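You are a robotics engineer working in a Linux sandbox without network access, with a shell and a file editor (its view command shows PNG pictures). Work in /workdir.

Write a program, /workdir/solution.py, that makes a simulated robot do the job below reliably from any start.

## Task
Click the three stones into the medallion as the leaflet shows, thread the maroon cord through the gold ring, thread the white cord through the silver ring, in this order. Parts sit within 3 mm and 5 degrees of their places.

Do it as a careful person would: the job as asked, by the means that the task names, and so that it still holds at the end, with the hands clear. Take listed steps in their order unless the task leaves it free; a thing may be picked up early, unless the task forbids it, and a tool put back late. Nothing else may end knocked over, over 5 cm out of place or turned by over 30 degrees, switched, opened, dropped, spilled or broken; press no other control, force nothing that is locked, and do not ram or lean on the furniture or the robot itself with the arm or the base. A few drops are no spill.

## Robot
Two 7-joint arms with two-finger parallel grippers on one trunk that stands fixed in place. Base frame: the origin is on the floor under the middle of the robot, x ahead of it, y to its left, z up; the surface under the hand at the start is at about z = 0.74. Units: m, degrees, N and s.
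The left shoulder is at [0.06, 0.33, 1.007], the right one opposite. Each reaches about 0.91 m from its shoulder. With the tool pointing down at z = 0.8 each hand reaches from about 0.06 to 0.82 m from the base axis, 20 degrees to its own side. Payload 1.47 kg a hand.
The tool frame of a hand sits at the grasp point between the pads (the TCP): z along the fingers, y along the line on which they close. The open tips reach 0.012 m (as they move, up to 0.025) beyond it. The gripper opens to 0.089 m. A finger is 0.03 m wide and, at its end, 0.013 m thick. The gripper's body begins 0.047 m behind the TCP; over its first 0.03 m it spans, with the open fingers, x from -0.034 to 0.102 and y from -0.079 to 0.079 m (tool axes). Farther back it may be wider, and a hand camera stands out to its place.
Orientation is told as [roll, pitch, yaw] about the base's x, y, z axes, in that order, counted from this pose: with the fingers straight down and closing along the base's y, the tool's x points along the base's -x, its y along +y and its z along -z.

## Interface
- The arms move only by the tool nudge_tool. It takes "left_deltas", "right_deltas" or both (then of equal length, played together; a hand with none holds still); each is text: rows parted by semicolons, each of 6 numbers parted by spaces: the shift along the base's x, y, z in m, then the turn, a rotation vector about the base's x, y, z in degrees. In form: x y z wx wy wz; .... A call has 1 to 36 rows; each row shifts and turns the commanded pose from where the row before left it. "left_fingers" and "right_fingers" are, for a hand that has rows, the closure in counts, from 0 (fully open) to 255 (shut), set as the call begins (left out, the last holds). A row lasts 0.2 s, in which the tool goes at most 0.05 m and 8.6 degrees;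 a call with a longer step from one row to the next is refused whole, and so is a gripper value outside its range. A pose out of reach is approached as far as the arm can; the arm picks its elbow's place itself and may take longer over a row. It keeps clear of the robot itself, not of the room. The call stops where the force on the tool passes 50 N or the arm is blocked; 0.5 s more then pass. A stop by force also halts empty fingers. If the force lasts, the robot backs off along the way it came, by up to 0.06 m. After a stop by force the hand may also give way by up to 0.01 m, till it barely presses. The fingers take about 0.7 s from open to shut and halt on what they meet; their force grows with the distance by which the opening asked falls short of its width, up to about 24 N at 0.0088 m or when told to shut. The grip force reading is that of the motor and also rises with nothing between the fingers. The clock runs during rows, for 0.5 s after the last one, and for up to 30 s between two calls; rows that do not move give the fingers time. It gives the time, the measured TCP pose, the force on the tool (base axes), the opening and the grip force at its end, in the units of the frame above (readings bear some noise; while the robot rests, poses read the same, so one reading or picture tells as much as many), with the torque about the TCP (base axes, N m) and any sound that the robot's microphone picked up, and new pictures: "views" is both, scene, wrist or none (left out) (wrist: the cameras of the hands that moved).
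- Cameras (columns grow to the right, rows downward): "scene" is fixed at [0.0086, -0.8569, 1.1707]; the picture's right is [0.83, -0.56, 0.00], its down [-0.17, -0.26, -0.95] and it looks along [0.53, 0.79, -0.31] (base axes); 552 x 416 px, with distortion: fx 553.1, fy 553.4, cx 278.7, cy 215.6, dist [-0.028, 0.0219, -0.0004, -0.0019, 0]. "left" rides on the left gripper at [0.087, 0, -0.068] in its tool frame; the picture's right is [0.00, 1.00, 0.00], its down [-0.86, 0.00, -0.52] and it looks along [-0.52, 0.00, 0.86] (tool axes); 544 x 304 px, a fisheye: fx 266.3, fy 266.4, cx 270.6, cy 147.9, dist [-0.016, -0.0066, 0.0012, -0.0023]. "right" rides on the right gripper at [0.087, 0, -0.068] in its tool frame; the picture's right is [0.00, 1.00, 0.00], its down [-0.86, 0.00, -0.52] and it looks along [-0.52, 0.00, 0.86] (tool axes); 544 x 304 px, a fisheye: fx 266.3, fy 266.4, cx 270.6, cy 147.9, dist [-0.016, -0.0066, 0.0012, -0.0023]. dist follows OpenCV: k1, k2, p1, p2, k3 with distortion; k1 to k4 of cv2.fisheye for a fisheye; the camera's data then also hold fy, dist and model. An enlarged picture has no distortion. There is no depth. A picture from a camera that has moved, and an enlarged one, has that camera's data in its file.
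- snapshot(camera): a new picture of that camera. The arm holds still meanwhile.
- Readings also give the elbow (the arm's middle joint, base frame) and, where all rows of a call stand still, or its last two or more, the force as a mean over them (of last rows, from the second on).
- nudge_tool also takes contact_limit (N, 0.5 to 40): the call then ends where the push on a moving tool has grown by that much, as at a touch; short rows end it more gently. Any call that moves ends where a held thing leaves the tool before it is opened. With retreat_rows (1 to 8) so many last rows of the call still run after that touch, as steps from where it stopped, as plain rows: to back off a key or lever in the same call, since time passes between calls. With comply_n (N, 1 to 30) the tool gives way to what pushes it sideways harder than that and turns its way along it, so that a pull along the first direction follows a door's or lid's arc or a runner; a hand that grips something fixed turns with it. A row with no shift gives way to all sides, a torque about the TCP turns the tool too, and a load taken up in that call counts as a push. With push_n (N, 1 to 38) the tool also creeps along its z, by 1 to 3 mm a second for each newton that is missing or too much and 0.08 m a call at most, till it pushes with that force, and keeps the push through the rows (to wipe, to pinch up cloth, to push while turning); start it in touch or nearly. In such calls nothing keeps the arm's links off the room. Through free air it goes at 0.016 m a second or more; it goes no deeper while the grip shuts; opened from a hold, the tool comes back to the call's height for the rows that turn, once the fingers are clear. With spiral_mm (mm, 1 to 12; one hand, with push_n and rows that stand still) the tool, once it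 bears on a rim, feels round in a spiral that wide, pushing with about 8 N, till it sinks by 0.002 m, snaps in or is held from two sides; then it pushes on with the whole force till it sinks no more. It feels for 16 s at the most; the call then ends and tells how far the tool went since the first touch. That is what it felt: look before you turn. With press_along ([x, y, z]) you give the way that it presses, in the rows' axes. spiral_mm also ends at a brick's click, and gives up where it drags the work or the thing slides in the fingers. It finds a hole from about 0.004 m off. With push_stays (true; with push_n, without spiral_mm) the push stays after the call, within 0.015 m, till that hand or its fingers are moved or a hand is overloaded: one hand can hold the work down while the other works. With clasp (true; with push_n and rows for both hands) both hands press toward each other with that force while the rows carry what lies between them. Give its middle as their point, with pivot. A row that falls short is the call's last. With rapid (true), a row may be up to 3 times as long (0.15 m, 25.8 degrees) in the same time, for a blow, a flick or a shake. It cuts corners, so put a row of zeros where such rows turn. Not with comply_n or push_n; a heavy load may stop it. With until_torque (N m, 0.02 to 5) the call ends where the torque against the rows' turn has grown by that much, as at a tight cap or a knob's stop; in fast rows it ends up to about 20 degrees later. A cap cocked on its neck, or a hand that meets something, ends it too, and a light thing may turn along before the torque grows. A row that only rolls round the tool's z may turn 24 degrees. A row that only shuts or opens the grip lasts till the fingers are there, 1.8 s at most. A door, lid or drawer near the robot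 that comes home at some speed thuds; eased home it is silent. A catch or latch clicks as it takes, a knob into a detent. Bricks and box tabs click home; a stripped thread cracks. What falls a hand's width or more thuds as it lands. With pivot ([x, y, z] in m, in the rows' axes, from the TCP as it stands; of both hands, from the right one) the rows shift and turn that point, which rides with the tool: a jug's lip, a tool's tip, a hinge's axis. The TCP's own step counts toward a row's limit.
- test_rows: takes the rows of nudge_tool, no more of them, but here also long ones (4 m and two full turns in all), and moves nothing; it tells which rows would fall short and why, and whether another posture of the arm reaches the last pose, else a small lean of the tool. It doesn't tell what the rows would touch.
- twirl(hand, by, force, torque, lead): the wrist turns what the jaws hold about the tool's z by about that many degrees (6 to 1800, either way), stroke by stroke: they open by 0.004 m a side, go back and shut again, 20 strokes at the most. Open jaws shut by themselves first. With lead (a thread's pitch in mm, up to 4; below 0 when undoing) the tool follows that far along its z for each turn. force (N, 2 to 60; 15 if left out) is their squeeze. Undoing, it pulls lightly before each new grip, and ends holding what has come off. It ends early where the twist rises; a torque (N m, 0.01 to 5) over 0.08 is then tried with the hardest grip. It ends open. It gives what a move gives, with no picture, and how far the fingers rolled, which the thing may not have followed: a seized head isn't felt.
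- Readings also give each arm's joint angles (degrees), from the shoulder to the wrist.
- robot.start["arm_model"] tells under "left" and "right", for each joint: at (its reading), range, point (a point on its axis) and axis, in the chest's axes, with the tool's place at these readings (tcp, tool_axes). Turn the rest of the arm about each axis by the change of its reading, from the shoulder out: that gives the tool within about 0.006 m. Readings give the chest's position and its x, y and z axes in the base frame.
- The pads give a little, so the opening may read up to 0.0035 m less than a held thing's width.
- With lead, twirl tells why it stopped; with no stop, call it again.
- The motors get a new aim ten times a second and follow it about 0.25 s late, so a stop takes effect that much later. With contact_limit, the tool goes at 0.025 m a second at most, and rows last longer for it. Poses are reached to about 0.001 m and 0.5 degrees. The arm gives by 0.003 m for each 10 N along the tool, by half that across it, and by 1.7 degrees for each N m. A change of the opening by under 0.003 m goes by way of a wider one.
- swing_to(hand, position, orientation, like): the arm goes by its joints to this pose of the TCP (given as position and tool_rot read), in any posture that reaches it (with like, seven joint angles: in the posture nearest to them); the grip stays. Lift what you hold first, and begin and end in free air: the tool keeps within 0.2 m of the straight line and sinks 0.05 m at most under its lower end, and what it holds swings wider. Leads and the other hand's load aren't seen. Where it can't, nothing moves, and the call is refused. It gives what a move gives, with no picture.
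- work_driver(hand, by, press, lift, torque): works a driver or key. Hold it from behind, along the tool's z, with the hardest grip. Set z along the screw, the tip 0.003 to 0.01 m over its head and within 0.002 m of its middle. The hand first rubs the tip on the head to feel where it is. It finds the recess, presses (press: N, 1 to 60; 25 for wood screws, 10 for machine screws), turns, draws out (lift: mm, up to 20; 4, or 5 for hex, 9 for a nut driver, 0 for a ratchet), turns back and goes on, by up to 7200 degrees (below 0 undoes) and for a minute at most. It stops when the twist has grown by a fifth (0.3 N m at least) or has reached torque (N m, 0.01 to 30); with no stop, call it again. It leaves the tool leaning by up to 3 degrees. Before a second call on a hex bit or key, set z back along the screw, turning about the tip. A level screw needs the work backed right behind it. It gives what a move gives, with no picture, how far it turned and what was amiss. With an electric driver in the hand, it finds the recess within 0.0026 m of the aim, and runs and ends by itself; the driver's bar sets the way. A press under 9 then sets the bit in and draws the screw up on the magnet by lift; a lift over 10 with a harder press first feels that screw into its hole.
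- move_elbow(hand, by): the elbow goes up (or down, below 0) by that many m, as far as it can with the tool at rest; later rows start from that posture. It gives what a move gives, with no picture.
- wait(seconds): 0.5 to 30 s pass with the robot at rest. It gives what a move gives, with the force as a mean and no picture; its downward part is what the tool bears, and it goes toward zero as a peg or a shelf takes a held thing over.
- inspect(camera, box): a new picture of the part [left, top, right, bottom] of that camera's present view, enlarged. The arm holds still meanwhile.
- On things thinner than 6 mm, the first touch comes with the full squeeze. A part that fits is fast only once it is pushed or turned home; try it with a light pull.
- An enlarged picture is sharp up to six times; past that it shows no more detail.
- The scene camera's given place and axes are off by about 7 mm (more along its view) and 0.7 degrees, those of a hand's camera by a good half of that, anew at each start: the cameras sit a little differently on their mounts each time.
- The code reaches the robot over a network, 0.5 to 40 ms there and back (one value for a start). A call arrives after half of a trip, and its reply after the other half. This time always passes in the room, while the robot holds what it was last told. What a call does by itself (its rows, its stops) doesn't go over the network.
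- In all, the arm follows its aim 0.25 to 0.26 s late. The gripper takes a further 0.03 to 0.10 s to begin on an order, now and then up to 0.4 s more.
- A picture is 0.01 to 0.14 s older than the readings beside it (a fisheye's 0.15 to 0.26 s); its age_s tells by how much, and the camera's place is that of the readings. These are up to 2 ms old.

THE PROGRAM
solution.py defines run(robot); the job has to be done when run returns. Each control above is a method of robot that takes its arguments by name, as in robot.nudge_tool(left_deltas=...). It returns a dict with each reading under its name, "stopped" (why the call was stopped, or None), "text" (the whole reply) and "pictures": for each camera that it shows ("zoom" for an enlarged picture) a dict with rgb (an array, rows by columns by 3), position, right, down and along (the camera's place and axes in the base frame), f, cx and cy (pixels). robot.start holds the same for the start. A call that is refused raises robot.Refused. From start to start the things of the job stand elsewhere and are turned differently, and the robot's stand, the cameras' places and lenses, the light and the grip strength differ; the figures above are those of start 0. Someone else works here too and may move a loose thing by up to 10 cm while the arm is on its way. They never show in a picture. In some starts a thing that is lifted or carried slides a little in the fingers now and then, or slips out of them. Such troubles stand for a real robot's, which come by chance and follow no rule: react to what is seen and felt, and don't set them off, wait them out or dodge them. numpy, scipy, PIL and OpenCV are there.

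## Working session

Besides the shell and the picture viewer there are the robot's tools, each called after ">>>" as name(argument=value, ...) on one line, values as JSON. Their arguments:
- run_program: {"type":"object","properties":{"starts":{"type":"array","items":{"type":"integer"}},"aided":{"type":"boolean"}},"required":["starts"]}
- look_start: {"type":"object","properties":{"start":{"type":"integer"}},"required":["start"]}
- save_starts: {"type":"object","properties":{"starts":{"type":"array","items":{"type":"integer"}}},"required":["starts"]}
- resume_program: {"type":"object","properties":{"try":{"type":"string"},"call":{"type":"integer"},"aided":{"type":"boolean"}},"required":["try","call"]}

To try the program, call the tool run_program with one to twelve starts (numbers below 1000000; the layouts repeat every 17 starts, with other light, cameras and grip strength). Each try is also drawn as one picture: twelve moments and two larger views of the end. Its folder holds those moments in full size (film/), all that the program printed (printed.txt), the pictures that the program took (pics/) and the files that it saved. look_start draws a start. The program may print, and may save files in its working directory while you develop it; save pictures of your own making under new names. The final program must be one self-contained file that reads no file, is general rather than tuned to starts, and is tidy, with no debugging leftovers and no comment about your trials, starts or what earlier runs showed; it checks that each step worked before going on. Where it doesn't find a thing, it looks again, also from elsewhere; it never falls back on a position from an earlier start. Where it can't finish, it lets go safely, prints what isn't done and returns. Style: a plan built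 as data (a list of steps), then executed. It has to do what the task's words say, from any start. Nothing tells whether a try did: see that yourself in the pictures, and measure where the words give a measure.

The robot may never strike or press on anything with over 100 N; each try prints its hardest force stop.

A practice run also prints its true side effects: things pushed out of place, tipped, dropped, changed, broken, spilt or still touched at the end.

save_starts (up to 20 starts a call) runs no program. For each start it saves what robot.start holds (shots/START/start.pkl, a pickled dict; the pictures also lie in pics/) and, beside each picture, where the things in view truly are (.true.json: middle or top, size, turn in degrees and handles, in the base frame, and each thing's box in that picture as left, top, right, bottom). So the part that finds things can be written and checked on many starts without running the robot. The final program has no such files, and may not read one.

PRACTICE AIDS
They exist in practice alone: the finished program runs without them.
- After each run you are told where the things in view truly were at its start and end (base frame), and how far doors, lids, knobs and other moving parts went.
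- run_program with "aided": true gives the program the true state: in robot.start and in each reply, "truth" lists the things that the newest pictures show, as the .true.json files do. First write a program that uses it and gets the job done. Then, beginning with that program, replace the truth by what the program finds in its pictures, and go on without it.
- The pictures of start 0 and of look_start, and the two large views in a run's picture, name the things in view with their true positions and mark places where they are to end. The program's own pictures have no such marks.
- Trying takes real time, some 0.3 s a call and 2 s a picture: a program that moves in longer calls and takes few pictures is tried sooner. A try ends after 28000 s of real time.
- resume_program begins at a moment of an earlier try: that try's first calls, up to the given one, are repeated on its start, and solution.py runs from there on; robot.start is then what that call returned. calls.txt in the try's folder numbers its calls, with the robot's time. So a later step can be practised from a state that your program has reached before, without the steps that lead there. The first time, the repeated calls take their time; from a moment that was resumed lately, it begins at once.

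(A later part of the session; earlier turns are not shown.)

View /tmp/m_scene0.png

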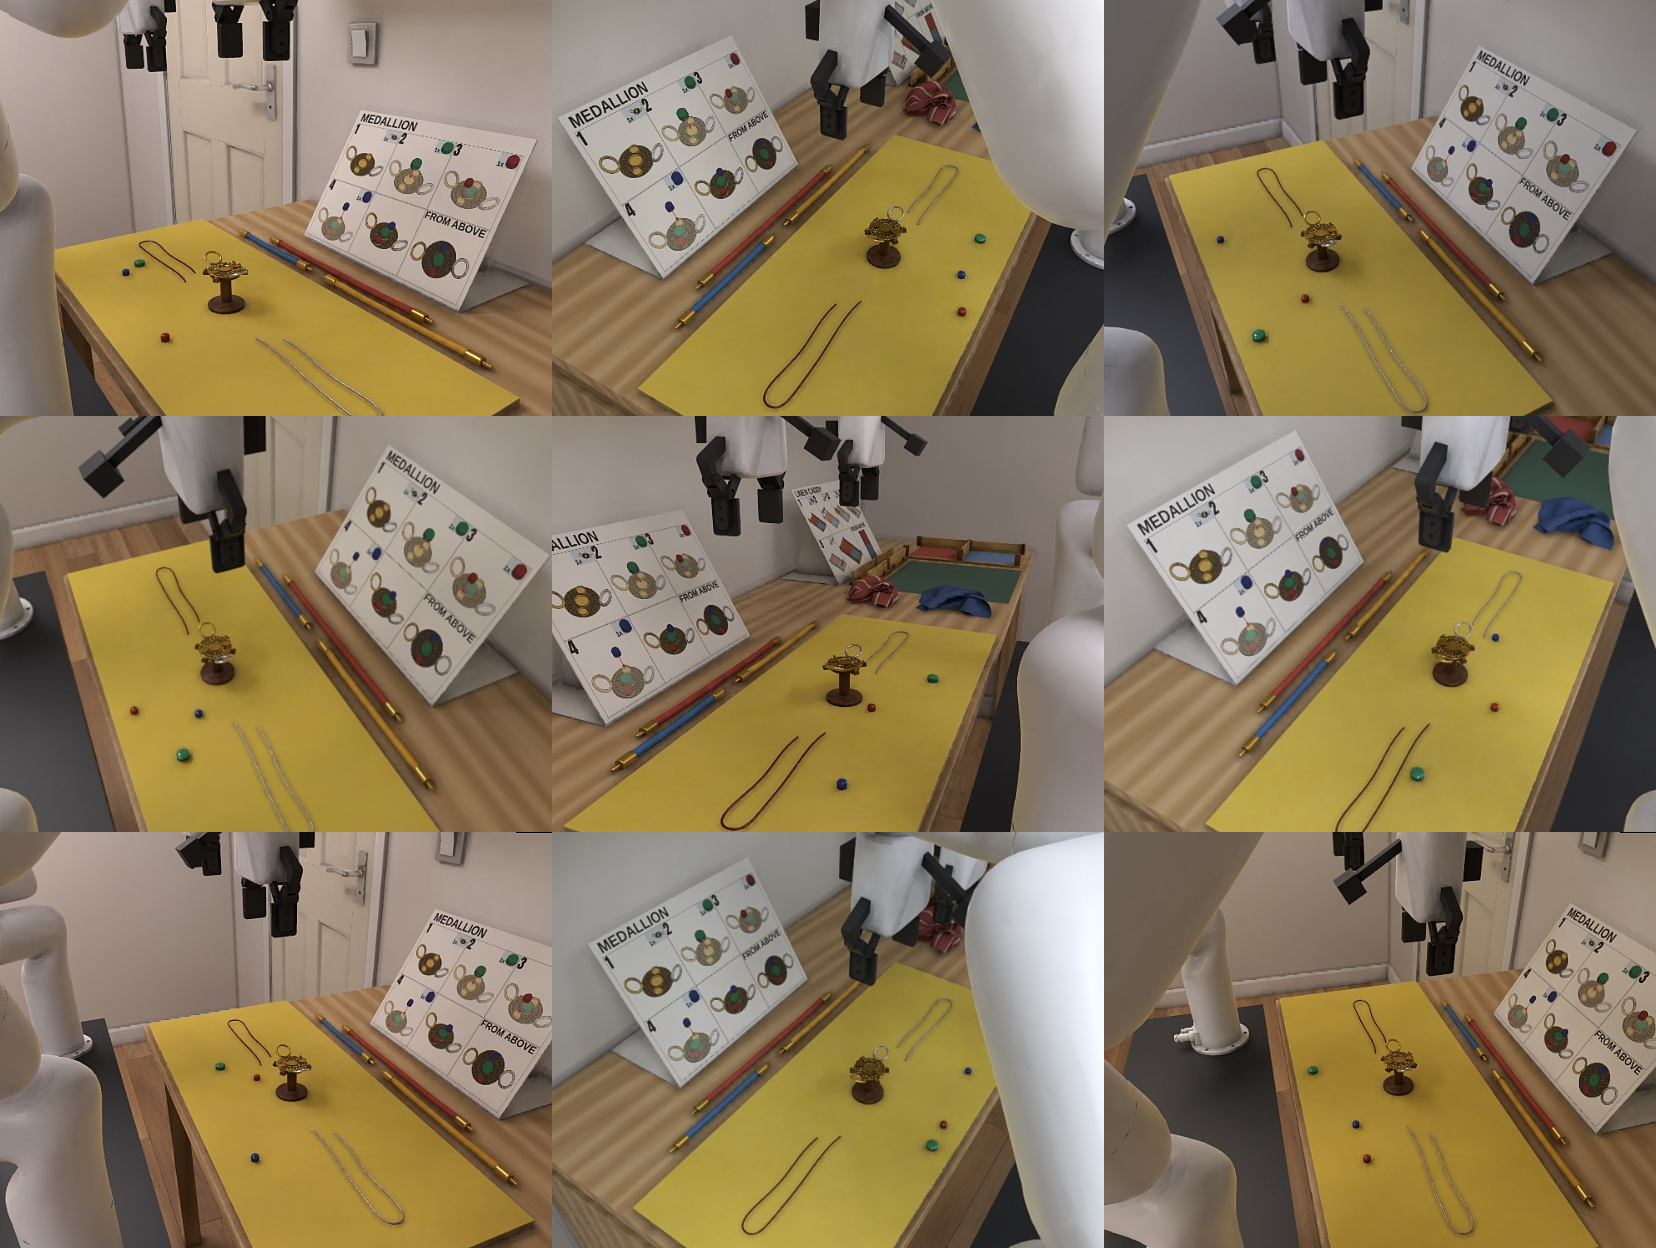

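View /tmp/m_scene1.png

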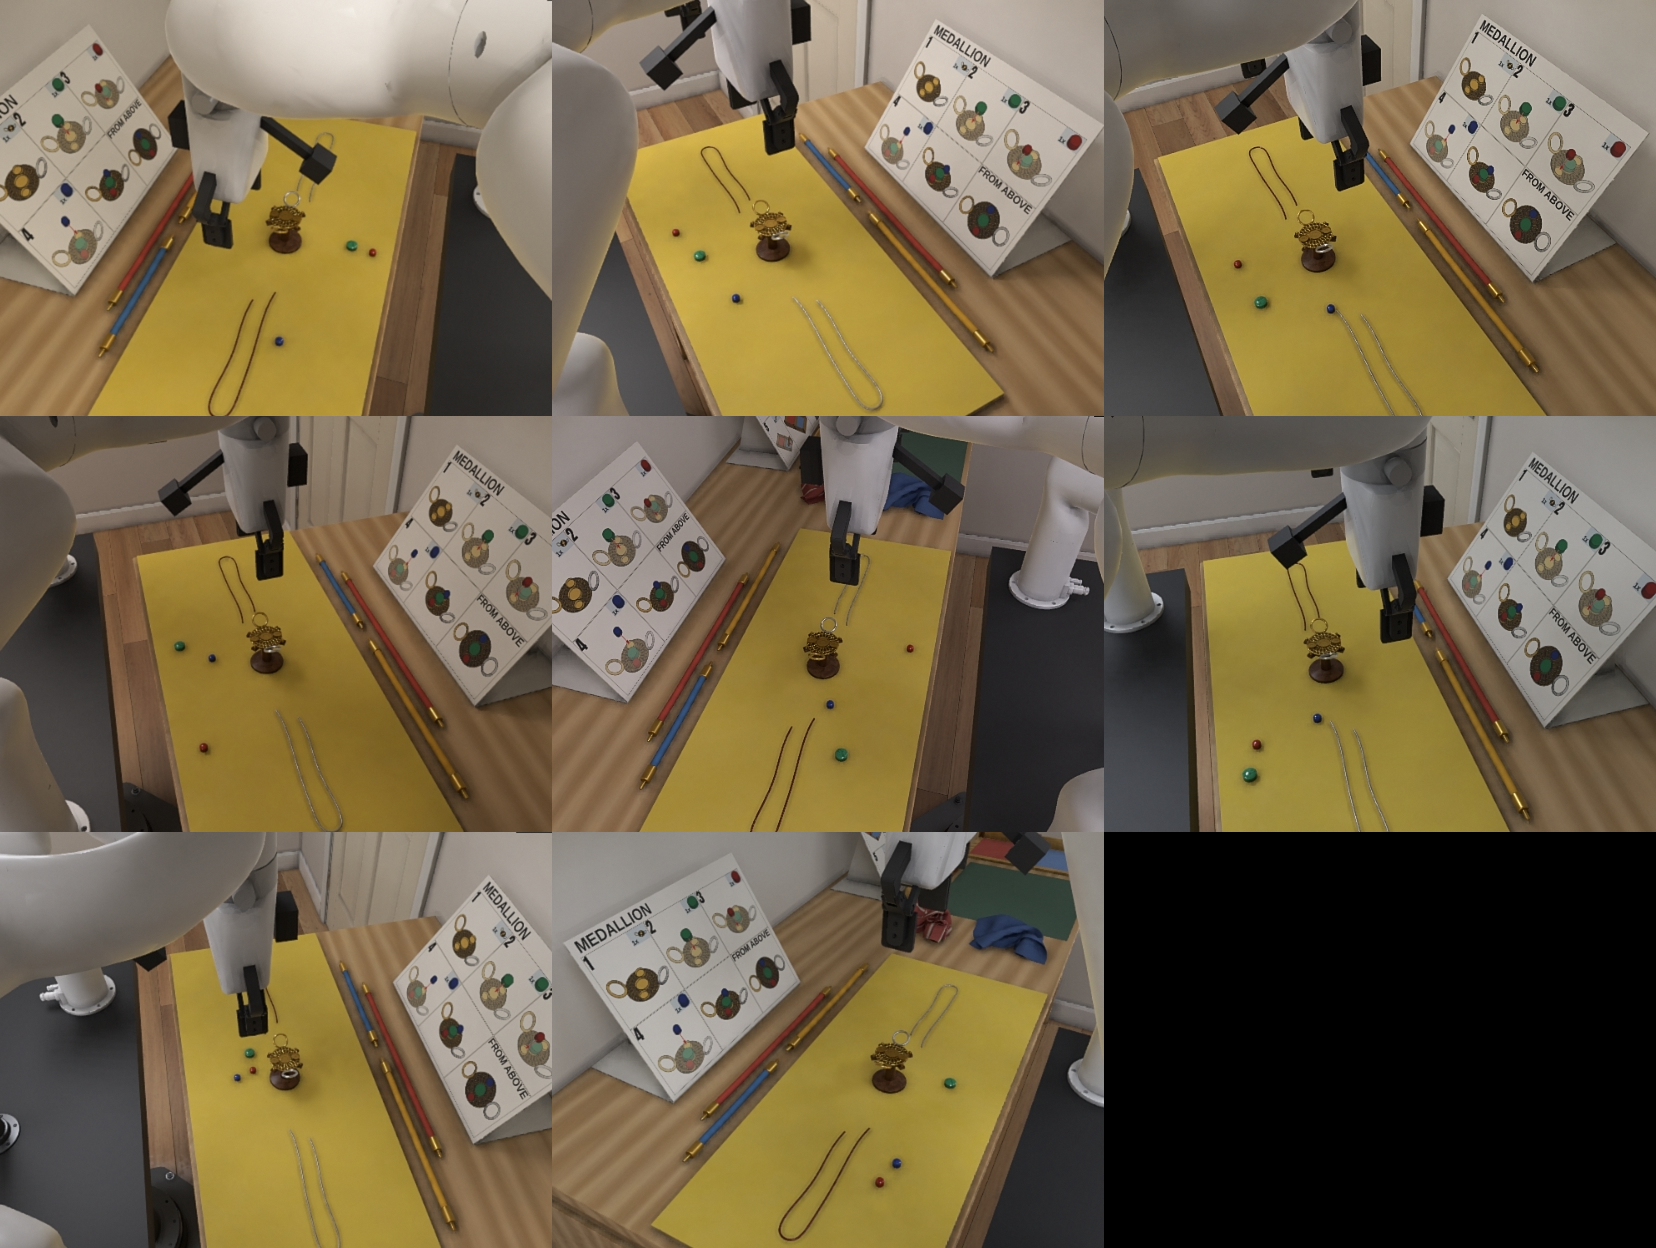

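```bash
cd /workdir; cat > solution.py <<'E'
import numpy as np, pickle
from scipy.spatial.transform import Rotation as Rot
def run(robot):
    st=robot.start
    T={t['name']:t for t in (st['truth'] if isinstance(st['truth'],list) else st['truth'].get('things',[]))}
    print(st['truth'])
    def px(p,P):
        d=np.array(P)-p['position']; z=d@p['along']
        return p['cx']+p['f']*(d@p['right'])/z, p['cy']+p['f']*(d@p['down'])/z
    M=np.array(T['gold medallion']['centre'])
    u,v=px(st['pictures']['scene'],M)
    r=robot.inspect(camera='scene',box=[int(u-46),int(v-30),int(u+46),int(v+40)])
    print(r['text']); print({k:v for k,v in r['pictures']['zoom'].items() if k!='rgb'}, r['pictures']['zoom']['rgb'].shape)
    robot.inspect(camera='scene',box=[0,30,260,290])
    cur={h:np.array(st[h+'_position']) for h in ('left','right')}
    def go(h,P,**k):
        d=np.array(P)-cur[h]; n=int(np.linalg.norm(d)/0.04)+1
        r=robot.nudge_tool(**{h+'_deltas':'; '.join(['%f %f %f 0 0 0'%tuple(d/n)]*n)},**k)
        cur[h]=np.array(P); print(r['text']); return r
    go('left',[0.36,0.3,1.1])
    r=go('right',M+[0.04,0,0.09],views='both')
    def zoom(h,P,w):
        p=robot.snapshot(camera=h)['pictures'][h]
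        d=np.array(P)-p['position']; x,y,z=d@p['right'],d@p['down'],d@p['along']
        rr=np.hypot(x,y); th=np.arctan2(rr,z)
        u,v=p['cx']+p['f']*th*x/rr,p['cy']+p['f']*th*y/rr
        r=robot.inspect(camera=h,box=[int(u-w),int(max(0,v-w*.56)),int(u+w),int(min(304,v+w*.56))])
        print(r['text']); print({k:v for k,v in r['pictures']['zoom'].items() if k!='rgb'}, r['pictures']['zoom']['rgb'].shape)
    zoom('right',M,110)
    r=go('right',M+[0.0,0,0.04],views='both')
    zoom('right',M,130)
    zoom('right',M+[0,-0.04,0],50)
    r=go('right',M+[0.0,0,0.04],views='both',right_fingers=255)
    r=go('right',M+[0.0,-0.14,0.04],right_fingers=0)
    r=go('right',M+[0.0,-0.14,-0.02],views='both')
    zoom('right',M+[0,-0.125,-0.068],90)
    r=go('right',M+[0.0,-0.14,0.14])
    r=go('right',M+[0.2,0,0.2],views='both')
E
```

```text
(no output)
```

>>> run_program(starts=[1], aided=true)

```text
start 1: the program ran to its end; ended at 13 s after 18 calls; force stops 0; side effects: none; picture: runs/002_start1/film.png
truly, at the start (base frame, m): green stone middle [0.264, -0.223, 0.757], turned 143.0 degrees; red stone middle [0.232, -0.036, 0.757], turned 54.0 degrees; blue stone middle [0.261, -0.115, 0.757], turned -101.0 degrees; maroon cord middle [0.394, 0.144, 0.753]; gold ring top [0.395, -0.056, 0.821], turned 0.0 degrees; white cord middle [0.394, -0.332, 0.753]; silver ring top [0.395, -0.134, 0.821], turned -180.0 degrees; gold medallion middle [0.395, -0.095, 0.821], turned -90.0 degrees; yellow work board middle [0.385, -0.095, 0.778], turned -90.0 degrees; blue rope middle [0.598, 0.075, 0.747]; blue rope brass end middle [0.598, -0.038, 0.748], turned 178.0 degrees; red rope brass end middle [0.628, 0.108, 0.748], turned -1.0 degrees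; yellow rope middle [0.598, -0.265, 0.747]; blue rope brass end middle [0.598, 0.188, 0.748], turned -1.0 degrees; yellow rope brass end middle [0.598, -0.107, 0.748], turned -1.0 degrees; red rope brass end middle [0.628, -0.298, 0.748], turned 178.0 degrees
truly, at the end (base frame, m): green stone middle [0.264, -0.223, 0.757], turned 143.0 degrees; red stone middle [0.232, -0.036, 0.757], turned 54.0 degrees; blue stone middle [0.261, -0.115, 0.757], turned -101.0 degrees; maroon cord middle [0.394, 0.144, 0.753]; gold ring top [0.395, -0.056, 0.821], turned 0.0 degrees; white cord middle [0.394, -0.332, 0.753]; silver ring top [0.395, -0.134, 0.821], turned -180.0 degrees; medallion leaflet middle [0.791, -0.076, 0.873], turned -90.0 degrees; yellow rope brass end middle [0.598, -0.107, 0.748], turned -1.0 degrees; red rope middle [0.628, -0.095, 0.746]; blue rope brass end middle [0.598, -0.038, 0.748], turned 178.0 degrees; gold medallion middle [0.395, -0.095, 0.821], turned -90.0 degrees; yellow rope middle [0.598, -0.265, 0.747]; blue rope middle [0.598, 0.075, 0.747]; red rope brass end middle [0.628, -0.298, 0.748], turned 178.0 degrees; red rope brass end middle [0.628, 0.108, 0.748], turned -1.0 degrees
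ft_torque: [-0.02, -0.01, -0.01]
left_width: 0.0891
left_gripper_force: 0.0
left_joint angles: [32.6, -35.9, -18.1, 124.7, -10.5, 89.8, -162.1]
left_elbow: [-0.044, 0.414, 1.2726]
right_position: [0.3947, -0.2359, 0.8024]
right_tool_rot: [-0.2, 0.0, 0.0]
right_wrist_force: [0.7, 0.2, 0.0]
right_torque: [-0.02, 0.0, 0.01]
right_width: 0.0886
right_gripper_force: 0.1
right_joint angles: [91.1, -18.2, -79.3, 151.9, -31.9, 36.0, -140.8]
right_elbow: [0.1137, -0.4127, 1.2897]
right joints allow a turn about the tool's z of: [330.0, -50.0]
chest position: [-0.0001, 0.0001, 1.007]
chest axes: [[1.0, -0.0001, 0.0], [0.0001, 1.0, 0.0], [0.0, 0.0, 1.0]]
2.77 times; it has an f, cx and cy of its own
{'position': array([ 0.3075, -0.2357,  0.8697]), 'right': array([-0.0018,  1.    , -0.0011]), 'down': array([0.8565, 0.0021, 0.5162]), 'along': array([ 5.162e-01, -1.000e-04, -8.565e-01]), 'f': 737.6, 'cx': 179.0, 'cy': 188.7, 'age_s': 0.2} (544, 544, 3)
time_s: 10.6
left_position: [0.3609, 0.2998, 1.1021]
left_tool_rot: [0.0, 0.0, 0.0]
left_wrist_force: [0.0, 0.0, 0.0]
left_torque: [0.01, -0.02, 0.01]
left_width: 0.0891
left_gripper_force: 0.1
left_joint angles: [32.6, -35.9, -18.1, 124.7, -10.5, 89.9, -162.1]
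left_elbow: [-0.044, 0.414, 1.2726]
right_position: [0.3954, -0.2353, 0.9604]
right_tool_rot: [0.0, -0.3, 0.0]
right_wrist_force: [-0.5, -0.4, -0.5]
right_torque: [-0.03, 0.01, -0.02]
right_width: 0.0886
right_gripper_force: 0.0
right_joint angles: [74.3, -38.4, -49.9, 139.3, -30.5, 70.4, -137.5]
right_elbow: [0.0562, -0.4892, 1.2602]
right joints allow a turn about the tool's z of: [340.0, -70.0]
chest position: [-0.0002, 0.0002, 1.007]
chest axes: [[1.0, -0.0001, 0.0], [0.0001, 1.0, -0.0001], [0.0, 0.0001, 1.0]]
time_s: 12.6
left_position: [0.361, 0.2996, 1.102]
left_tool_rot: [0.0, 0.0, 0.0]
left_wrist_force: [-0.2, 0.0, 0.3]
left_torque: [-0.02, 0.01, -0.02]
left_width: 0.0891
left_gripper_force: 0.1
left_joint angles: [32.6, -35.9, -18.1, 124.7, -10.5, 89.8, -162.1]
left_elbow: [-0.044, 0.414, 1.2726]
right_position: [0.5969, -0.0954, 1.0205]
right_tool_rot: [-0.2, -0.1, 0.0]
right_wrist_force: [0.4, -0.9, 0.3]
right_torque: [0.0, 0.03, 0.02]
right_width: 0.0886
right_gripper_force: 0.0
right_joint angles: [63.8, 32.9, -57.6, 78.2, 27.3, 83.5, -172.4]
right_elbow: [0.182, -0.1853, 1.2371]
right joints allow a turn about the tool's z of: [360.0, 0.0]
chest position: [-0.0001, 0.0001, 1.007]
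chest axes: [[1.0, 0.0001, 0.0], [-0.0001, 1.0, 0.0], [0.0, 0.0, 1.0]]
```

```bash
cd /workdir; ls runs runs/002_start1 runs/002_start1/pics runs/002_start1/film; head -c 3500 runs/002_start1/printed.txt; cat runs/002_start1/calls.txt
```

```text
runs:
002_start1

runs/002_start1:
calls.txt
film
film.png
pics
printed.txt
solution.py

runs/002_start1/film:
00_0s.png
01_4s.png
02_4s.png
03_5s.png
04_5s.png
05_7s.png
06_7s.png
07_9s.png
08_9s.png
09_13s.png
10_13s.png
11_13s.png

runs/002_start1/pics:
000_left.json
000_left.png
000_right.json
000_right.png
000_scene.json
000_scene.png
001_zoom.json
001_zoom.png
002_zoom.json
002_zoom.png
004_right.json
004_right.png
004_scene.json
004_scene.png
005_right.json
005_right.png
006_zoom.json
006_zoom.png
007_right.json
007_right.png
007_scene.json
007_scene.png
008_right.json
008_right.png
009_zoom.json
009_zoom.png
010_right.json
010_right.png
011_zoom.json
011_zoom.png
012_right.json
012_right.png
012_scene.json
012_scene.png
014_right.json
014_right.png
014_scene.json
014_scene.png
015_right.json
015_right.png
016_zoom.json
016_zoom.png
018_right.json
018_right.png
018_scene.json
018_scene.png
[{'name': 'green stone', 'centre': [0.264, -0.223, 0.757], 'size': [0.02, 0.02, 0.011], 'yaw': 143.0, 'tilt': 0, 'foot_top_z': [0.752, 0.763]}, {'name': 'red stone', 'centre': [0.232, -0.036, 0.757], 'size': [0.013, 0.013, 0.011], 'yaw': 54.0, 'tilt': 0, 'foot_top_z': [0.752, 0.763]}, {'name': 'blue stone', 'centre': [0.261, -0.115, 0.757], 'size': [0.013, 0.013, 0.011], 'yaw': -101.0, 'tilt': 0, 'foot_top_z': [0.752, 0.763]}, {'name': 'maroon cord', 'centre': [0.394, 0.144, 0.753], 'corners': [[0.384, 0.245, 0.753], [0.379, 0.02, 0.753], [0.41, 0.046, 0.753], [0.404, 0.245, 0.753]], 'top_z': 0.753}, {'name': 'gold ring', 'top': [0.395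, -0.056, 0.821], 'size': [0.02, 0.02], 'yaw': 0.0}, {'name': 'white cord', 'centre': [0.394, -0.332, 0.753], 'corners': [[0.379, -0.208, 0.753], [0.385, -0.433, 0.753], [0.405, -0.433, 0.753], [0.41, -0.234, 0.753]], 'top_z': 0.753}, {'name': 'silver ring', 'top': [0.395, -0.134, 0.821], 'size': [0.02, 0.02], 'yaw': -180.0}, {'name': 'gold medallion', 'centre': [0.395, -0.095, 0.821], 'size': [0.105, 0.056, 0.018], 'yaw': -90.0, 'tilt': 0, 'foot_top_z': [0.812, 0.829]}, {'name': 'yellow work board', 'centre': [0.385, -0.095, 0.778], 'size': [0.82, 0.36, 0.077], 'yaw': -90.0, 'tilt': 0, 'foot_top_z': [0.74, 0.817]}, {'name': 'blue rope', 'centre': [0.598, 0.075, 0.747], 'corners': [[0.598, 0.17, 0.748], [0.598, -0.02, 0.748], [0.598, -0.02, 0.748], [0.598, 0.17, 0.748]], 'top_z': 0.748}, {'name': 'blue rope brass end', 'centre': [0.598, -0.038, 0.748], 'size': [0.015, 0.015, 0.04], 'yaw': 178.0, 'tilt': 90, 'foot_top_z': [0.74, 0.755]}, {'name': 'red rope brass end', 'centre': [0.628, 0.108, 0.748], 'size': [0.015, 0.015, 0.04], 'yaw': -1.0, 'tilt': 90, 'foot_top_z': [0.74, 0.755]}, {'name': 'yellow rope', 'centre': [0.598, -0.265, 0.747], 'corners': [[0.598, -0.125, 0.748], [0.598, -0.405, 0.748], [0.598, -0.405, 0.748], [0.598, -0.125, 0.748]], 'top_z': 0.748}, {'name': 'blue rope brass end', 'centre': [0.598, 0.188, 0.748], 'size': [0.015, 0.015, 0.04], 'yaw': -1.0, 'tilt': 90, 'foot_top_z': [0.74, 0.755]}, {'name': 'yellow rope brass end', 'centre': [0.598, -0.107, 0.748], 'size': [0.015, 0.015, 0.04], 'yaw': -1.0, 'tilt': 90, 'foot_top_z': [0.74, 0.755]}, {'name': 'red rope brass end', 'centre': [0.628, -0.298, 0.748], 'size': [0.015, 0.015, 0.04], 'yaw': 178.0, 'tilt': 90, 'foot_top_z': [0.74, 0.755]}]
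5.95 times; it has an f, cx and cy of its own
{'position': array([0.1073, 0.5716, 1.3869]), 'right': array([-0.8599, -0.5105,  0.    ]), 'down': array([-0.3063,  0.5158, -0.8001]), 'along': array([ 0.4085, -0.688 , -0.5999]), 'f': 3289.1, 'cx': -53.5, 'cy': 104.8, 'age_s': 0.128} (417, 552, 3)
time_s: 2.1
left_position: [0.3605, 0.3008, 1.1024]
left_tool_rot: [-0.2, -0.1, 0.0]
left_wrist_force: [-0.6, 0.3, 0.1]
left_torque: [-0.02, -0.03, 0.03]
left_width: 0.0891
left_gripper_force: 0.0
left_joint angles: [32.6, -36.1, -18.2, 124.8, -10.5, 89.8, -162.3]
left_elbow: [-0.0442, 0.4147, 1.2718]
right_position: [0.3643, -0.2851, 1.0982]
right_tool_rot: [0.1, 0.0, 0.1]
right_wrist_force: [-0.5, 0.0, 0.4]
right_torque: [0.01, -0.02, -0.02]
right_width: 0.0886
right_gripper_force: 0.0
right_joint angles: [73.5, -49.2, -38.7, 122.9, -28.5, 98.0, -138.6]
right_elbow: [0.034, -0.5249, 1.2319]
left joints allow a turn about the tool's z of: [90.0, -360.0]
chest position: [-0.0001, 0.0001, 1.007]
chest axes: [[1.0, 0.0, 0.0], [0.0, 1.0, 0.0], [0.0, 0.0, 1.0]]
time_s: 4.0
left_position: [0.3609, 0.2996, 1.1021]
left1 0.1 s inspect
2 0.1 s inspect
3 2.1 s nudge_tool
4 4.0 s nudge_tool
5 4.1 s snapshot
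6 4.1 s inspect
7 5.1 s nudge_tool
8 5.2 s snapshot
9 5.2 s inspect
10 5.3 s snapshot
11 5.3 s inspect
12 6.7 s nudge_tool
13 8.1 s nudge_tool
14 9.0 s nudge_tool
15 9.0 s snapshot
16 9.1 s inspect
17 10.6 s nudge_tool
18 12.6 s nudge_tool
```

View /workdir/runs/002_start1/film.png

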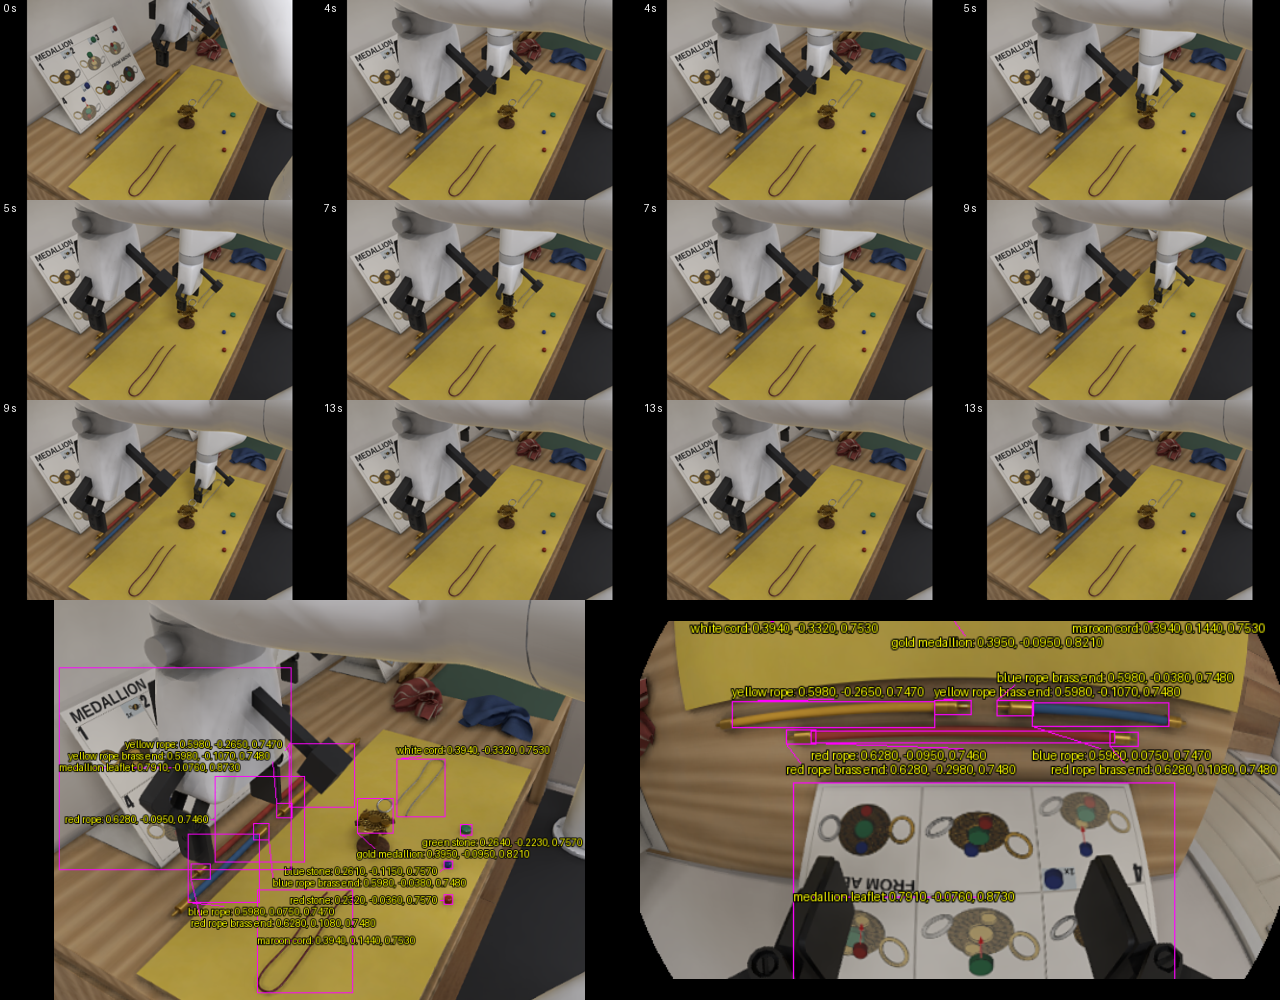

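```bash
cd /workdir; cat > mont.py <<'E'
import sys
from PIL import Image, ImageDraw
def mont(files,out,cols=3,w=552):
    ims=[Image.open(f).convert('RGB') if isinstance(f,str) else f for f in files]
    ims=[im.resize((w,int(im.height*w/im.width)),Image.BICUBIC) for im in ims]
    rows=[ims[i:i+cols] for i in range(0,len(ims),cols)]
    H=sum(max(i.height for i in r) for r in rows)
    M=Image.new('RGB',(w*cols,H)); y=0; k=0
    for r in rows:
        for i,im in enumerate(r):
            M.paste(im,(i*w,y))
            if isinstance(files[k],str): ImageDraw.Draw(M).text((i*w+2,y+2),'/'.join(files[k].split('/')[-3::2]),fill=(0,255,255))
            k+=1
        y+=max(i.height for i in r)
    M.save(out)
if __name__=='__main__':
    mont(sys.argv[4:],sys.argv[1],int(sys.argv[2]),int(sys.argv[3]))
E
cd runs/002_start1/pics; python3 ../../../mont.py /tmp/m.png 3 552 001_zoom.png 002_zoom.png 006_zoom.png 009_zoom.png 011_zoom.png 016_zoom.png 007_right.png 012_right.png 014_right.png
```

```text
(no output)
```

View /tmp/m.png

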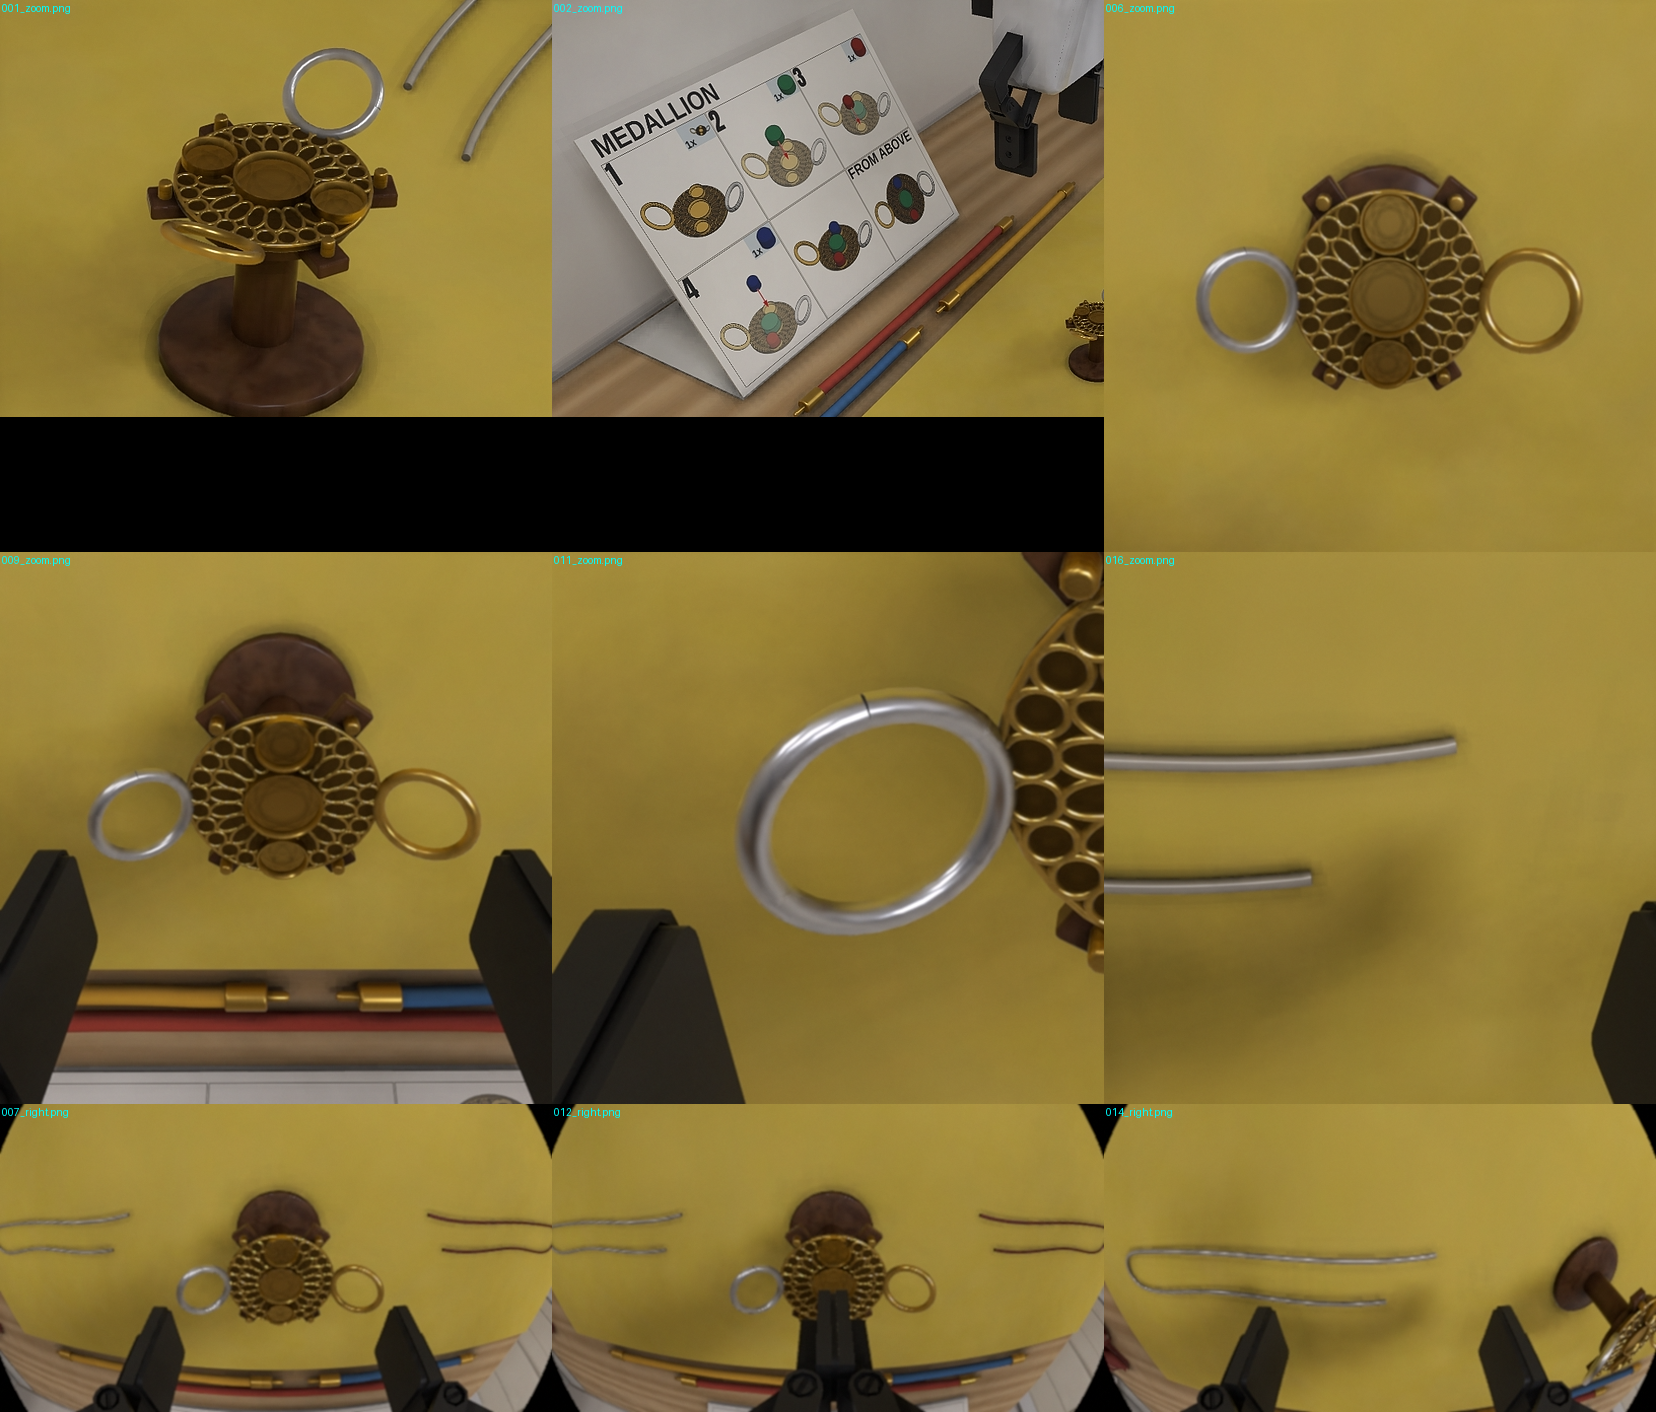

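```bash
cd /workdir; grep -E "^(right_position|right_tool_rot|right_width|time_s)" runs/002_start1/printed.txt | paste - - - -; cat runs/002_start1/pics/009_zoom.json; python3 -c "
import cv2,scipy,numpy,PIL;print(cv2.__version__,scipy.__version__,numpy.__version__,PIL.__version__)
import matplotlib;print(matplotlib.__version__)"; pip list 2>/dev/null | head -40
```

```text
time_s: 2.1	right_position: [0.3643, -0.2851, 1.0982]	right_tool_rot: [0.1, 0.0, 0.1]	right_width: 0.0886
time_s: 4.0	right_position: [0.4367, -0.097, 0.9117]	right_tool_rot: [-0.2, 0.3, -0.1]	right_width: 0.0886
time_s: 5.1	right_position: [0.3956, -0.0959, 0.8607]	right_tool_rot: [0.1, 0.1, 0.0]	right_width: 0.0886
time_s: 6.7	right_position: [0.3954, -0.0959, 0.8605]	right_tool_rot: [0.1, 0.1, 0.1]	right_width: 0.0002
time_s: 8.1	right_position: [0.3955, -0.2342, 0.8606]	right_tool_rot: [0.1, -0.2, 0.0]	right_width: 0.0886
time_s: 9.0	right_position: [0.3947, -0.2359, 0.8024]	right_tool_rot: [-0.2, 0.0, 0.0]	right_width: 0.0886
time_s: 10.6	right_position: [0.3954, -0.2353, 0.9604]	right_tool_rot: [0.0, -0.3, 0.0]	right_width: 0.0886
time_s: 12.6	right_position: [0.5969, -0.0954, 1.0205]	right_tool_rot: [-0.2, -0.1, 0.0]	right_width: 0.0886
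{"position": [0.3084, -0.0963, 0.9282], "right": [-0.0027, 1.0, 0.002], "down": [0.8578, 0.0013, 0.5141], "along": [0.5141, 0.0031, -0.8578], "f": 474.5, "cx": 268.3, "cy": 192.8, "age_s": 0.218}4.12.0 1.16.1 2.3.5 12.3.0Traceback (most recent call last):
  File "<string>", line 3, in <module>
    import matplotlib;print(matplotlib.__version__)
    ^^^^^^^^^^^^^^^^^
ModuleNotFoundError: No module named 'matplotlib'
```

```bash
mkdir -p /workdir/dev; cd /workdir/dev; cat > lib.py <<'E'
import numpy as np, pickle, cv2, time
from scipy.spatial.transform import Rotation as Rot
np.set_printoptions(precision=4,suppress=True,linewidth=160)
R0=np.diag([-1.,1,-1])
def ori(roll=0,pitch=0,yaw=0): return Rot.from_euler('xyz',[roll,pitch,yaw],degrees=True).as_matrix()@R0
LOG=[]
def px(p,P):
    d=np.array(P)-p['position']; x,y,z=d@p['right'],d@p['down'],d@p['along']
    if p.get('model')=='fisheye':
        rr=np.hypot(x,y); th=np.arctan2(rr,z); k=p['dist']
        th=th*(1+k[0]*th**2+k[1]*th**4+k[2]*th**6+k[3]*th**8)
        return np.array([p['cx']+p['f']*th*x/rr,p['cy']+p['fy']*th*y/rr])
    return np.array([p['cx']+p['f']*x/z,p['cy']+p['f']*y/z])
class Arm:
    def __init__(s,robot,side):
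        s.robot,s.side=robot,side; s.read(robot.start); s.cp,s.cR=s.p.copy(),s.R.copy()
    def read(s,r):
        s.r=r; h=s.side
        s.p=np.array(r[h+'_position']); s.R=ori(*r[h+'_tool_rot']); s.w=r[h+'_width']; s.F=np.array(r[h+'_wrist_force'])
    def show(s,tag=''):
        r=s.r;h=s.side
        extra=[l for l in r['text'].split('\n') if not l.startswith(('left','right','chest','time_s'))]
        print(tag,h,'t',r['time_s'],'p',s.p,'err',(s.p-s.cp)*1e3,'rot',r[h+'_tool_rot'],'w',s.w,'g',r[h+'_gripper_force'],'F',s.F,'J',r[h+'_joint angles'],r['stopped'],extra)
    def rows(s,path,step,astep=8):
        rows=[];p,R=s.cp,s.cR
        for P,Q in path:
            P=p if P is None else np.array(P,float); Q=R if Q is None else Q
            w=Rot.from_matrix(Q@R.T).as_rotvec(degrees=True)
            n=max(1,int(np.ceil(max(np.linalg.norm(P-p)/step,np.linalg.norm(w)/astep))))
            rows+=[np.r_[(P-p)/n,w/n]]*n; p,R=P,Q
        return rows,p,R
    def go(s,P=None,R=None,step=0.04,fingers=None,hold=0,tag='',**k):
        return s.path([(P,R)],step,fingers,hold,tag,**k)
    def path(s,path,step=0.04,fingers=None,hold=0,tag='',**k):
        rows,p,R=s.rows(path,step); rows+=[np.zeros(6)]*hold
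        if fingers is not None: k[s.side+'_fingers']=int(fingers)
        for i in range(0,len(rows),36):
            r=s.robot.nudge_tool(**{s.side+'_deltas':'; '.join(' '.join('%.6f'%v for v in row) for row in rows[i:i+36])},**k)
            s.read(r)
            if r['stopped']: break
        s.cp,s.cR=p,R
        s.show(tag)
        if r['stopped'] or 'push_n' in k: s.cp,s.cR=s.p.copy(),s.R.copy()
        return r
    def campose(s):
        a=np.array([-0.5173,0,0.8558]);d=np.array([-0.8558,0,-0.5173])
        c=dict(s.robot.start['pictures'][s.side]) if s.side in s.robot.start.get('pictures',{}) else dict(f=266.3,fy=266.3,cx=270.6,cy=147.9,dist=[0,0,0,0],model='fisheye')
        c.update(position=s.p+s.R@[0.087,0,-0.068],right=s.R[:,1],down=s.R@d,along=s.R@a); return c
    def zoom(s,P,w,tag=''):
        u,v=px(s.campose(),P); u=np.clip(u,w,544-w); h=min(w,150); v=np.clip(v,h,304-h)
        r=s.robot.inspect(camera=s.side,box=[int(u-w),int(v-h),int(u+w),int(v+h)])
        p=r['pictures']['zoom']; LOG.append(dict(tag=tag,side=s.side,pic=p,p=s.p.copy(),R=s.R.copy(),w=s.w)); return p
    def snap(s,tag=''):
        r=s.robot.snapshot(camera=s.side)
        p=r['pictures'][s.side]; LOG.append(dict(tag=tag,side=s.side,pic=p,p=s.p.copy(),R=s.R.copy(),w=s.w)); return p
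def scene_zoom(robot,P,w,tag=''):
    u,v=px(SCENE,P); h=w*0.75; u=np.clip(u,w,552-w); v=np.clip(v,h,416-h)
    r=robot.inspect(camera='scene',box=[int(u-w),int(v-h),int(u+w),int(v+h)])
    p=r['pictures']['zoom']; LOG.append(dict(tag=tag,side='scene',pic=p)); return p
def truth(r): return {t['name']:t for t in r['truth']}
def run(robot):
    global SCENE
    SCENE=robot.start.get('pictures',{}).get('scene')
    try: main(robot)
    finally: pickle.dump(LOG,open('log.pkl','wb'))
E
cat > e1.py <<'E'
def main(robot):
    T=truth(robot.start); M=np.array(T['gold medallion']['centre'])
    L,R=Arm(robot,'left'),Arm(robot,'right')
    L.go([0.25,0.42,1.0])
    # calibration views
    for yaw,pitch,off in [(0,0,[.06,0,.06]),(0,0,[0,0,.045]),(0,0,[0.03,0.05,.06]),(0,0,[0.03,-0.05,.06]),(-60,0,[0,0,.045]),(-90,0,[0,0,.045]),(-90,0,[0,-.06,.06]),(-170,0,[0,0,.045]),(40,0,[0,0,.045]),(0,-30,[0,0,0.045])]:
        if yaw==40: R.go(M+[0,0,.08],ori(0,0,-60))
        R.go(M+off,ori(0,pitch,yaw),hold=2)
        R.zoom(M,130,'med')
    R.go(M+[0,-0.1,.1],ori())
    # finger reach
    S=M+[0.09,-0.15,0]; 
    for f in (255,230,200,150,0):
        S[2]=0.785
        R.go(S,ori(),fingers=f,hold=3,tag='f%d'%f)
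        R.zoom(R.p+[0,0,-0.02],150 if f<150 else 70,'finger%d'%f)
        S[2]=0.755
        r=R.go(S,step=0.002,contact_limit=2,tag='touch')
        print(r['text'])
        R.read(robot.wait(seconds=0.5)); R.show('wait')
        R.go(R.cp+[0,0,0.01],hold=2,tag='up')
    R.go(R.cp+[0,0,0.1])
    for n in ('green stone','blue stone'):
        P=np.array(T[n]['centre'])
        R.go(P+[0,0,0.1]); R.go(P+[0,0,0.03],hold=2); R.zoom(P,45,n)
        R.go(P+[0,0,0.1])
    scene_zoom(robot,T['red stone']['centre'],46)
E
cat > mk.sh <<'E'
#!/bin/bash
cat /workdir/dev/lib.py /workdir/dev/$1 > /workdir/solution.py
E
chmod +x mk.sh; ./mk.sh e1.py
```

```text
(no output)
```

>>> run_program(starts=[1], aided=true)

```text
start 1: the program ran to its end; ended at 67 s after 58 calls; force stops 0; side effects: none; picture: runs/003_start1/film.png
truly, at the start (base frame, m): green stone middle [0.264, -0.223, 0.757], turned 143.0 degrees; red stone middle [0.232, -0.036, 0.757], turned 54.0 degrees; blue stone middle [0.261, -0.115, 0.757], turned -101.0 degrees; maroon cord middle [0.394, 0.144, 0.753]; gold ring top [0.395, -0.056, 0.821], turned 0.0 degrees; white cord middle [0.394, -0.332, 0.753]; silver ring top [0.395, -0.134, 0.821], turned -180.0 degrees; gold medallion middle [0.395, -0.095, 0.821], turned -90.0 degrees; yellow work board middle [0.385, -0.095, 0.778], turned -90.0 degrees; blue rope middle [0.598, 0.075, 0.747]; blue rope brass end middle [0.598, -0.038, 0.748], turned 178.0 degrees; red rope brass end middle [0.628, 0.108, 0.748], turned -1.0 degrees; yellow rope middle [0.598, -0.265, 0.747]; blue rope brass end middle [0.598, 0.188, 0.748], turned -1.0 degrees; yellow rope brass end middle [0.598, -0.107, 0.748], turned -1.0 degrees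; red rope brass end middle [0.628, -0.298, 0.748], turned 178.0 degrees
truly, at the end (base frame, m): green stone middle [0.264, -0.223, 0.757], turned 143.0 degrees; red stone middle [0.232, -0.036, 0.757], turned 54.0 degrees; blue stone middle [0.261, -0.115, 0.757], turned -101.0 degrees; maroon cord middle [0.394, 0.144, 0.753]; gold ring top [0.395, -0.056, 0.821], turned 0.0 degrees; white cord middle [0.394, -0.332, 0.753]; silver ring top [0.395, -0.134, 0.821], turned -180.0 degrees; gold medallion middle [0.395, -0.095, 0.821], turned -90.0 degrees; yellow work board middle [0.385, -0.095, 0.778], turned -90.0 degrees; yellow rope brass end middle [0.598, -0.107, 0.748], turned -1.0 degrees; blue rope brass end middle [0.598, -0.038, 0.748], turned 178.0 degrees; red rope middle [0.628, -0.095, 0.746]; yellow rope middle [0.598, -0.265, 0.747]; blue rope middle [0.598, 0.075, 0.747]; red rope brass end middle [0.628, -0.298, 0.748], turned 178.0 degrees; red rope brass end middle [0.628, 0.108, 0.748], turned -1.0 degrees
eft_position: [0.2497, 0.4212, 0.9996]
left_tool_rot: [0.0, 0.0, 0.0]
left_wrist_force: [0.1, -0.7, 1.0]
left_torque: [0.01, 0.01, 0.0]
left_width: 0.0891
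left_gripper_force: 0.0
left_joint angles: [35.4, -75.1, -34.3, 150.4, -33.6, 99.9, -160.9]
left_elbow: [-0.1452, 0.511, 1.1236]
right_position: [0.4843, -0.2452, 0.7646]
right_tool_rot: [-0.1, 0.4, -0.2]
right_wrist_force: [-0.1, -0.2, -0.3]
right_torque: [0.0, -0.03, 0.0]
right_width: 0.0888
right_gripper_force: 0.1
right_joint angles: [130.7, -30.3, -121.3, 133.6, -43.9, 38.6, -137.2]
right_elbow: [0.207, -0.4304, 1.243]
right joints allow a turn about the tool's z of: [330.0, -50.0]
chest position: [-0.0001, 0.0001, 1.007]
chest axes: [[1.0, 0.0, 0.0], [0.0, 1.0, 0.0], [0.0, 0.0, 1.0]]
stopped in row 13 (right hand): the force on the tool changed by as much as was asked; the commanded pose now lies on the row's line, as far along as the tool got
wait right t 57.2 p [ 0.4844 -0.2451  0.7646] err [0.1 0.1 0. ] rot [-0.2, 0.4, -0.2] w 0.0888 g 0.3 F [-0.2  0.3  0.1] J [130.7, -30.3, -121.3, 133.6, -43.9, 38.7, -137.2] None []
up right t 58.3 p [ 0.4841 -0.2455  0.7752] err [-0.2 -0.3  0.6] rot [-0.2, 0.4, -0.2] w 0.0886 g 0.0 F [ 0.4 -0.1  0. ] J [128.6, -29.0, -118.7, 133.8, -42.0, 39.8, -138.4] None []
 right t 59.5 p [ 0.4847 -0.2445  0.8752] err [0.4 0.7 0.6] rot [-0.2, 0.2, -0.1] w 0.0886 g 0.1 F [0.4 0.6 0.5] J [104.9, -19.2, -90.9, 131.5, -25.1, 51.2, -149.5] None []
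 right t 61.2 p [ 0.2638 -0.2232  0.8605] err [-0.2 -0.2  3.5] rot [-0.2, 0.0, -0.2] w 0.0886 g 0.1 F [0.5 0.4 0.1] J [63.5, -53.0, -40.0, 169.2, -35.9, 61.7, -124.1] None []
 right t 62.5 p [ 0.2631 -0.2228  0.7892] err [-0.9  0.2  2.2] rot [-0.2, 0.4, -0.2] w 0.0886 g 0.2 F [0.4 0.1 0.1] J [65.0, -35.2, -50.6, 173.6, -44.1, 39.9, -122.8] None []
 right t 63.5 p [ 0.2623 -0.2226  0.8587] err [-1.7  0.4  1.7] rot [-0.1, 0.1, -0.2] w 0.0886 g 0.0 F [-0.4 -0.2  0.9] J [63.9, -53.1, -40.5, 169.4, -36.2, 61.5, -123.8] None []
 right t 64.7 p [ 0.2632 -0.1148  0.8591] err [2.2 0.2 2.1] rot [-0.4, 0.3, -0.2] w 0.0886 g 0.0 F [ 0.2 -0.1  0.1] J [83.3, -30.3, -38.5, 158.8, -24.6, 49.0, -114.1] None []
 right t 66.0 p [ 0.2622 -0.115   0.7889] err [1.2 0.  1.9] rot [-0.1, 0.2, -0.1] w 0.0886 g 0.0 F [ 0.  -0.7  0.1] J [87.3, -15.1, -45.5, 163.3, -22.1, 29.4, -117.6] None []
 right t 67.0 p [ 0.2622 -0.1148  0.8571] err [1.2 0.2 0.1] rot [0.1, 0.0, -0.1] w 0.0886 g 0.0 F [0.  0.2 0.5] J [83.7, -31.0, -39.3, 159.6, -25.8, 48.3, -113.4] None []
```

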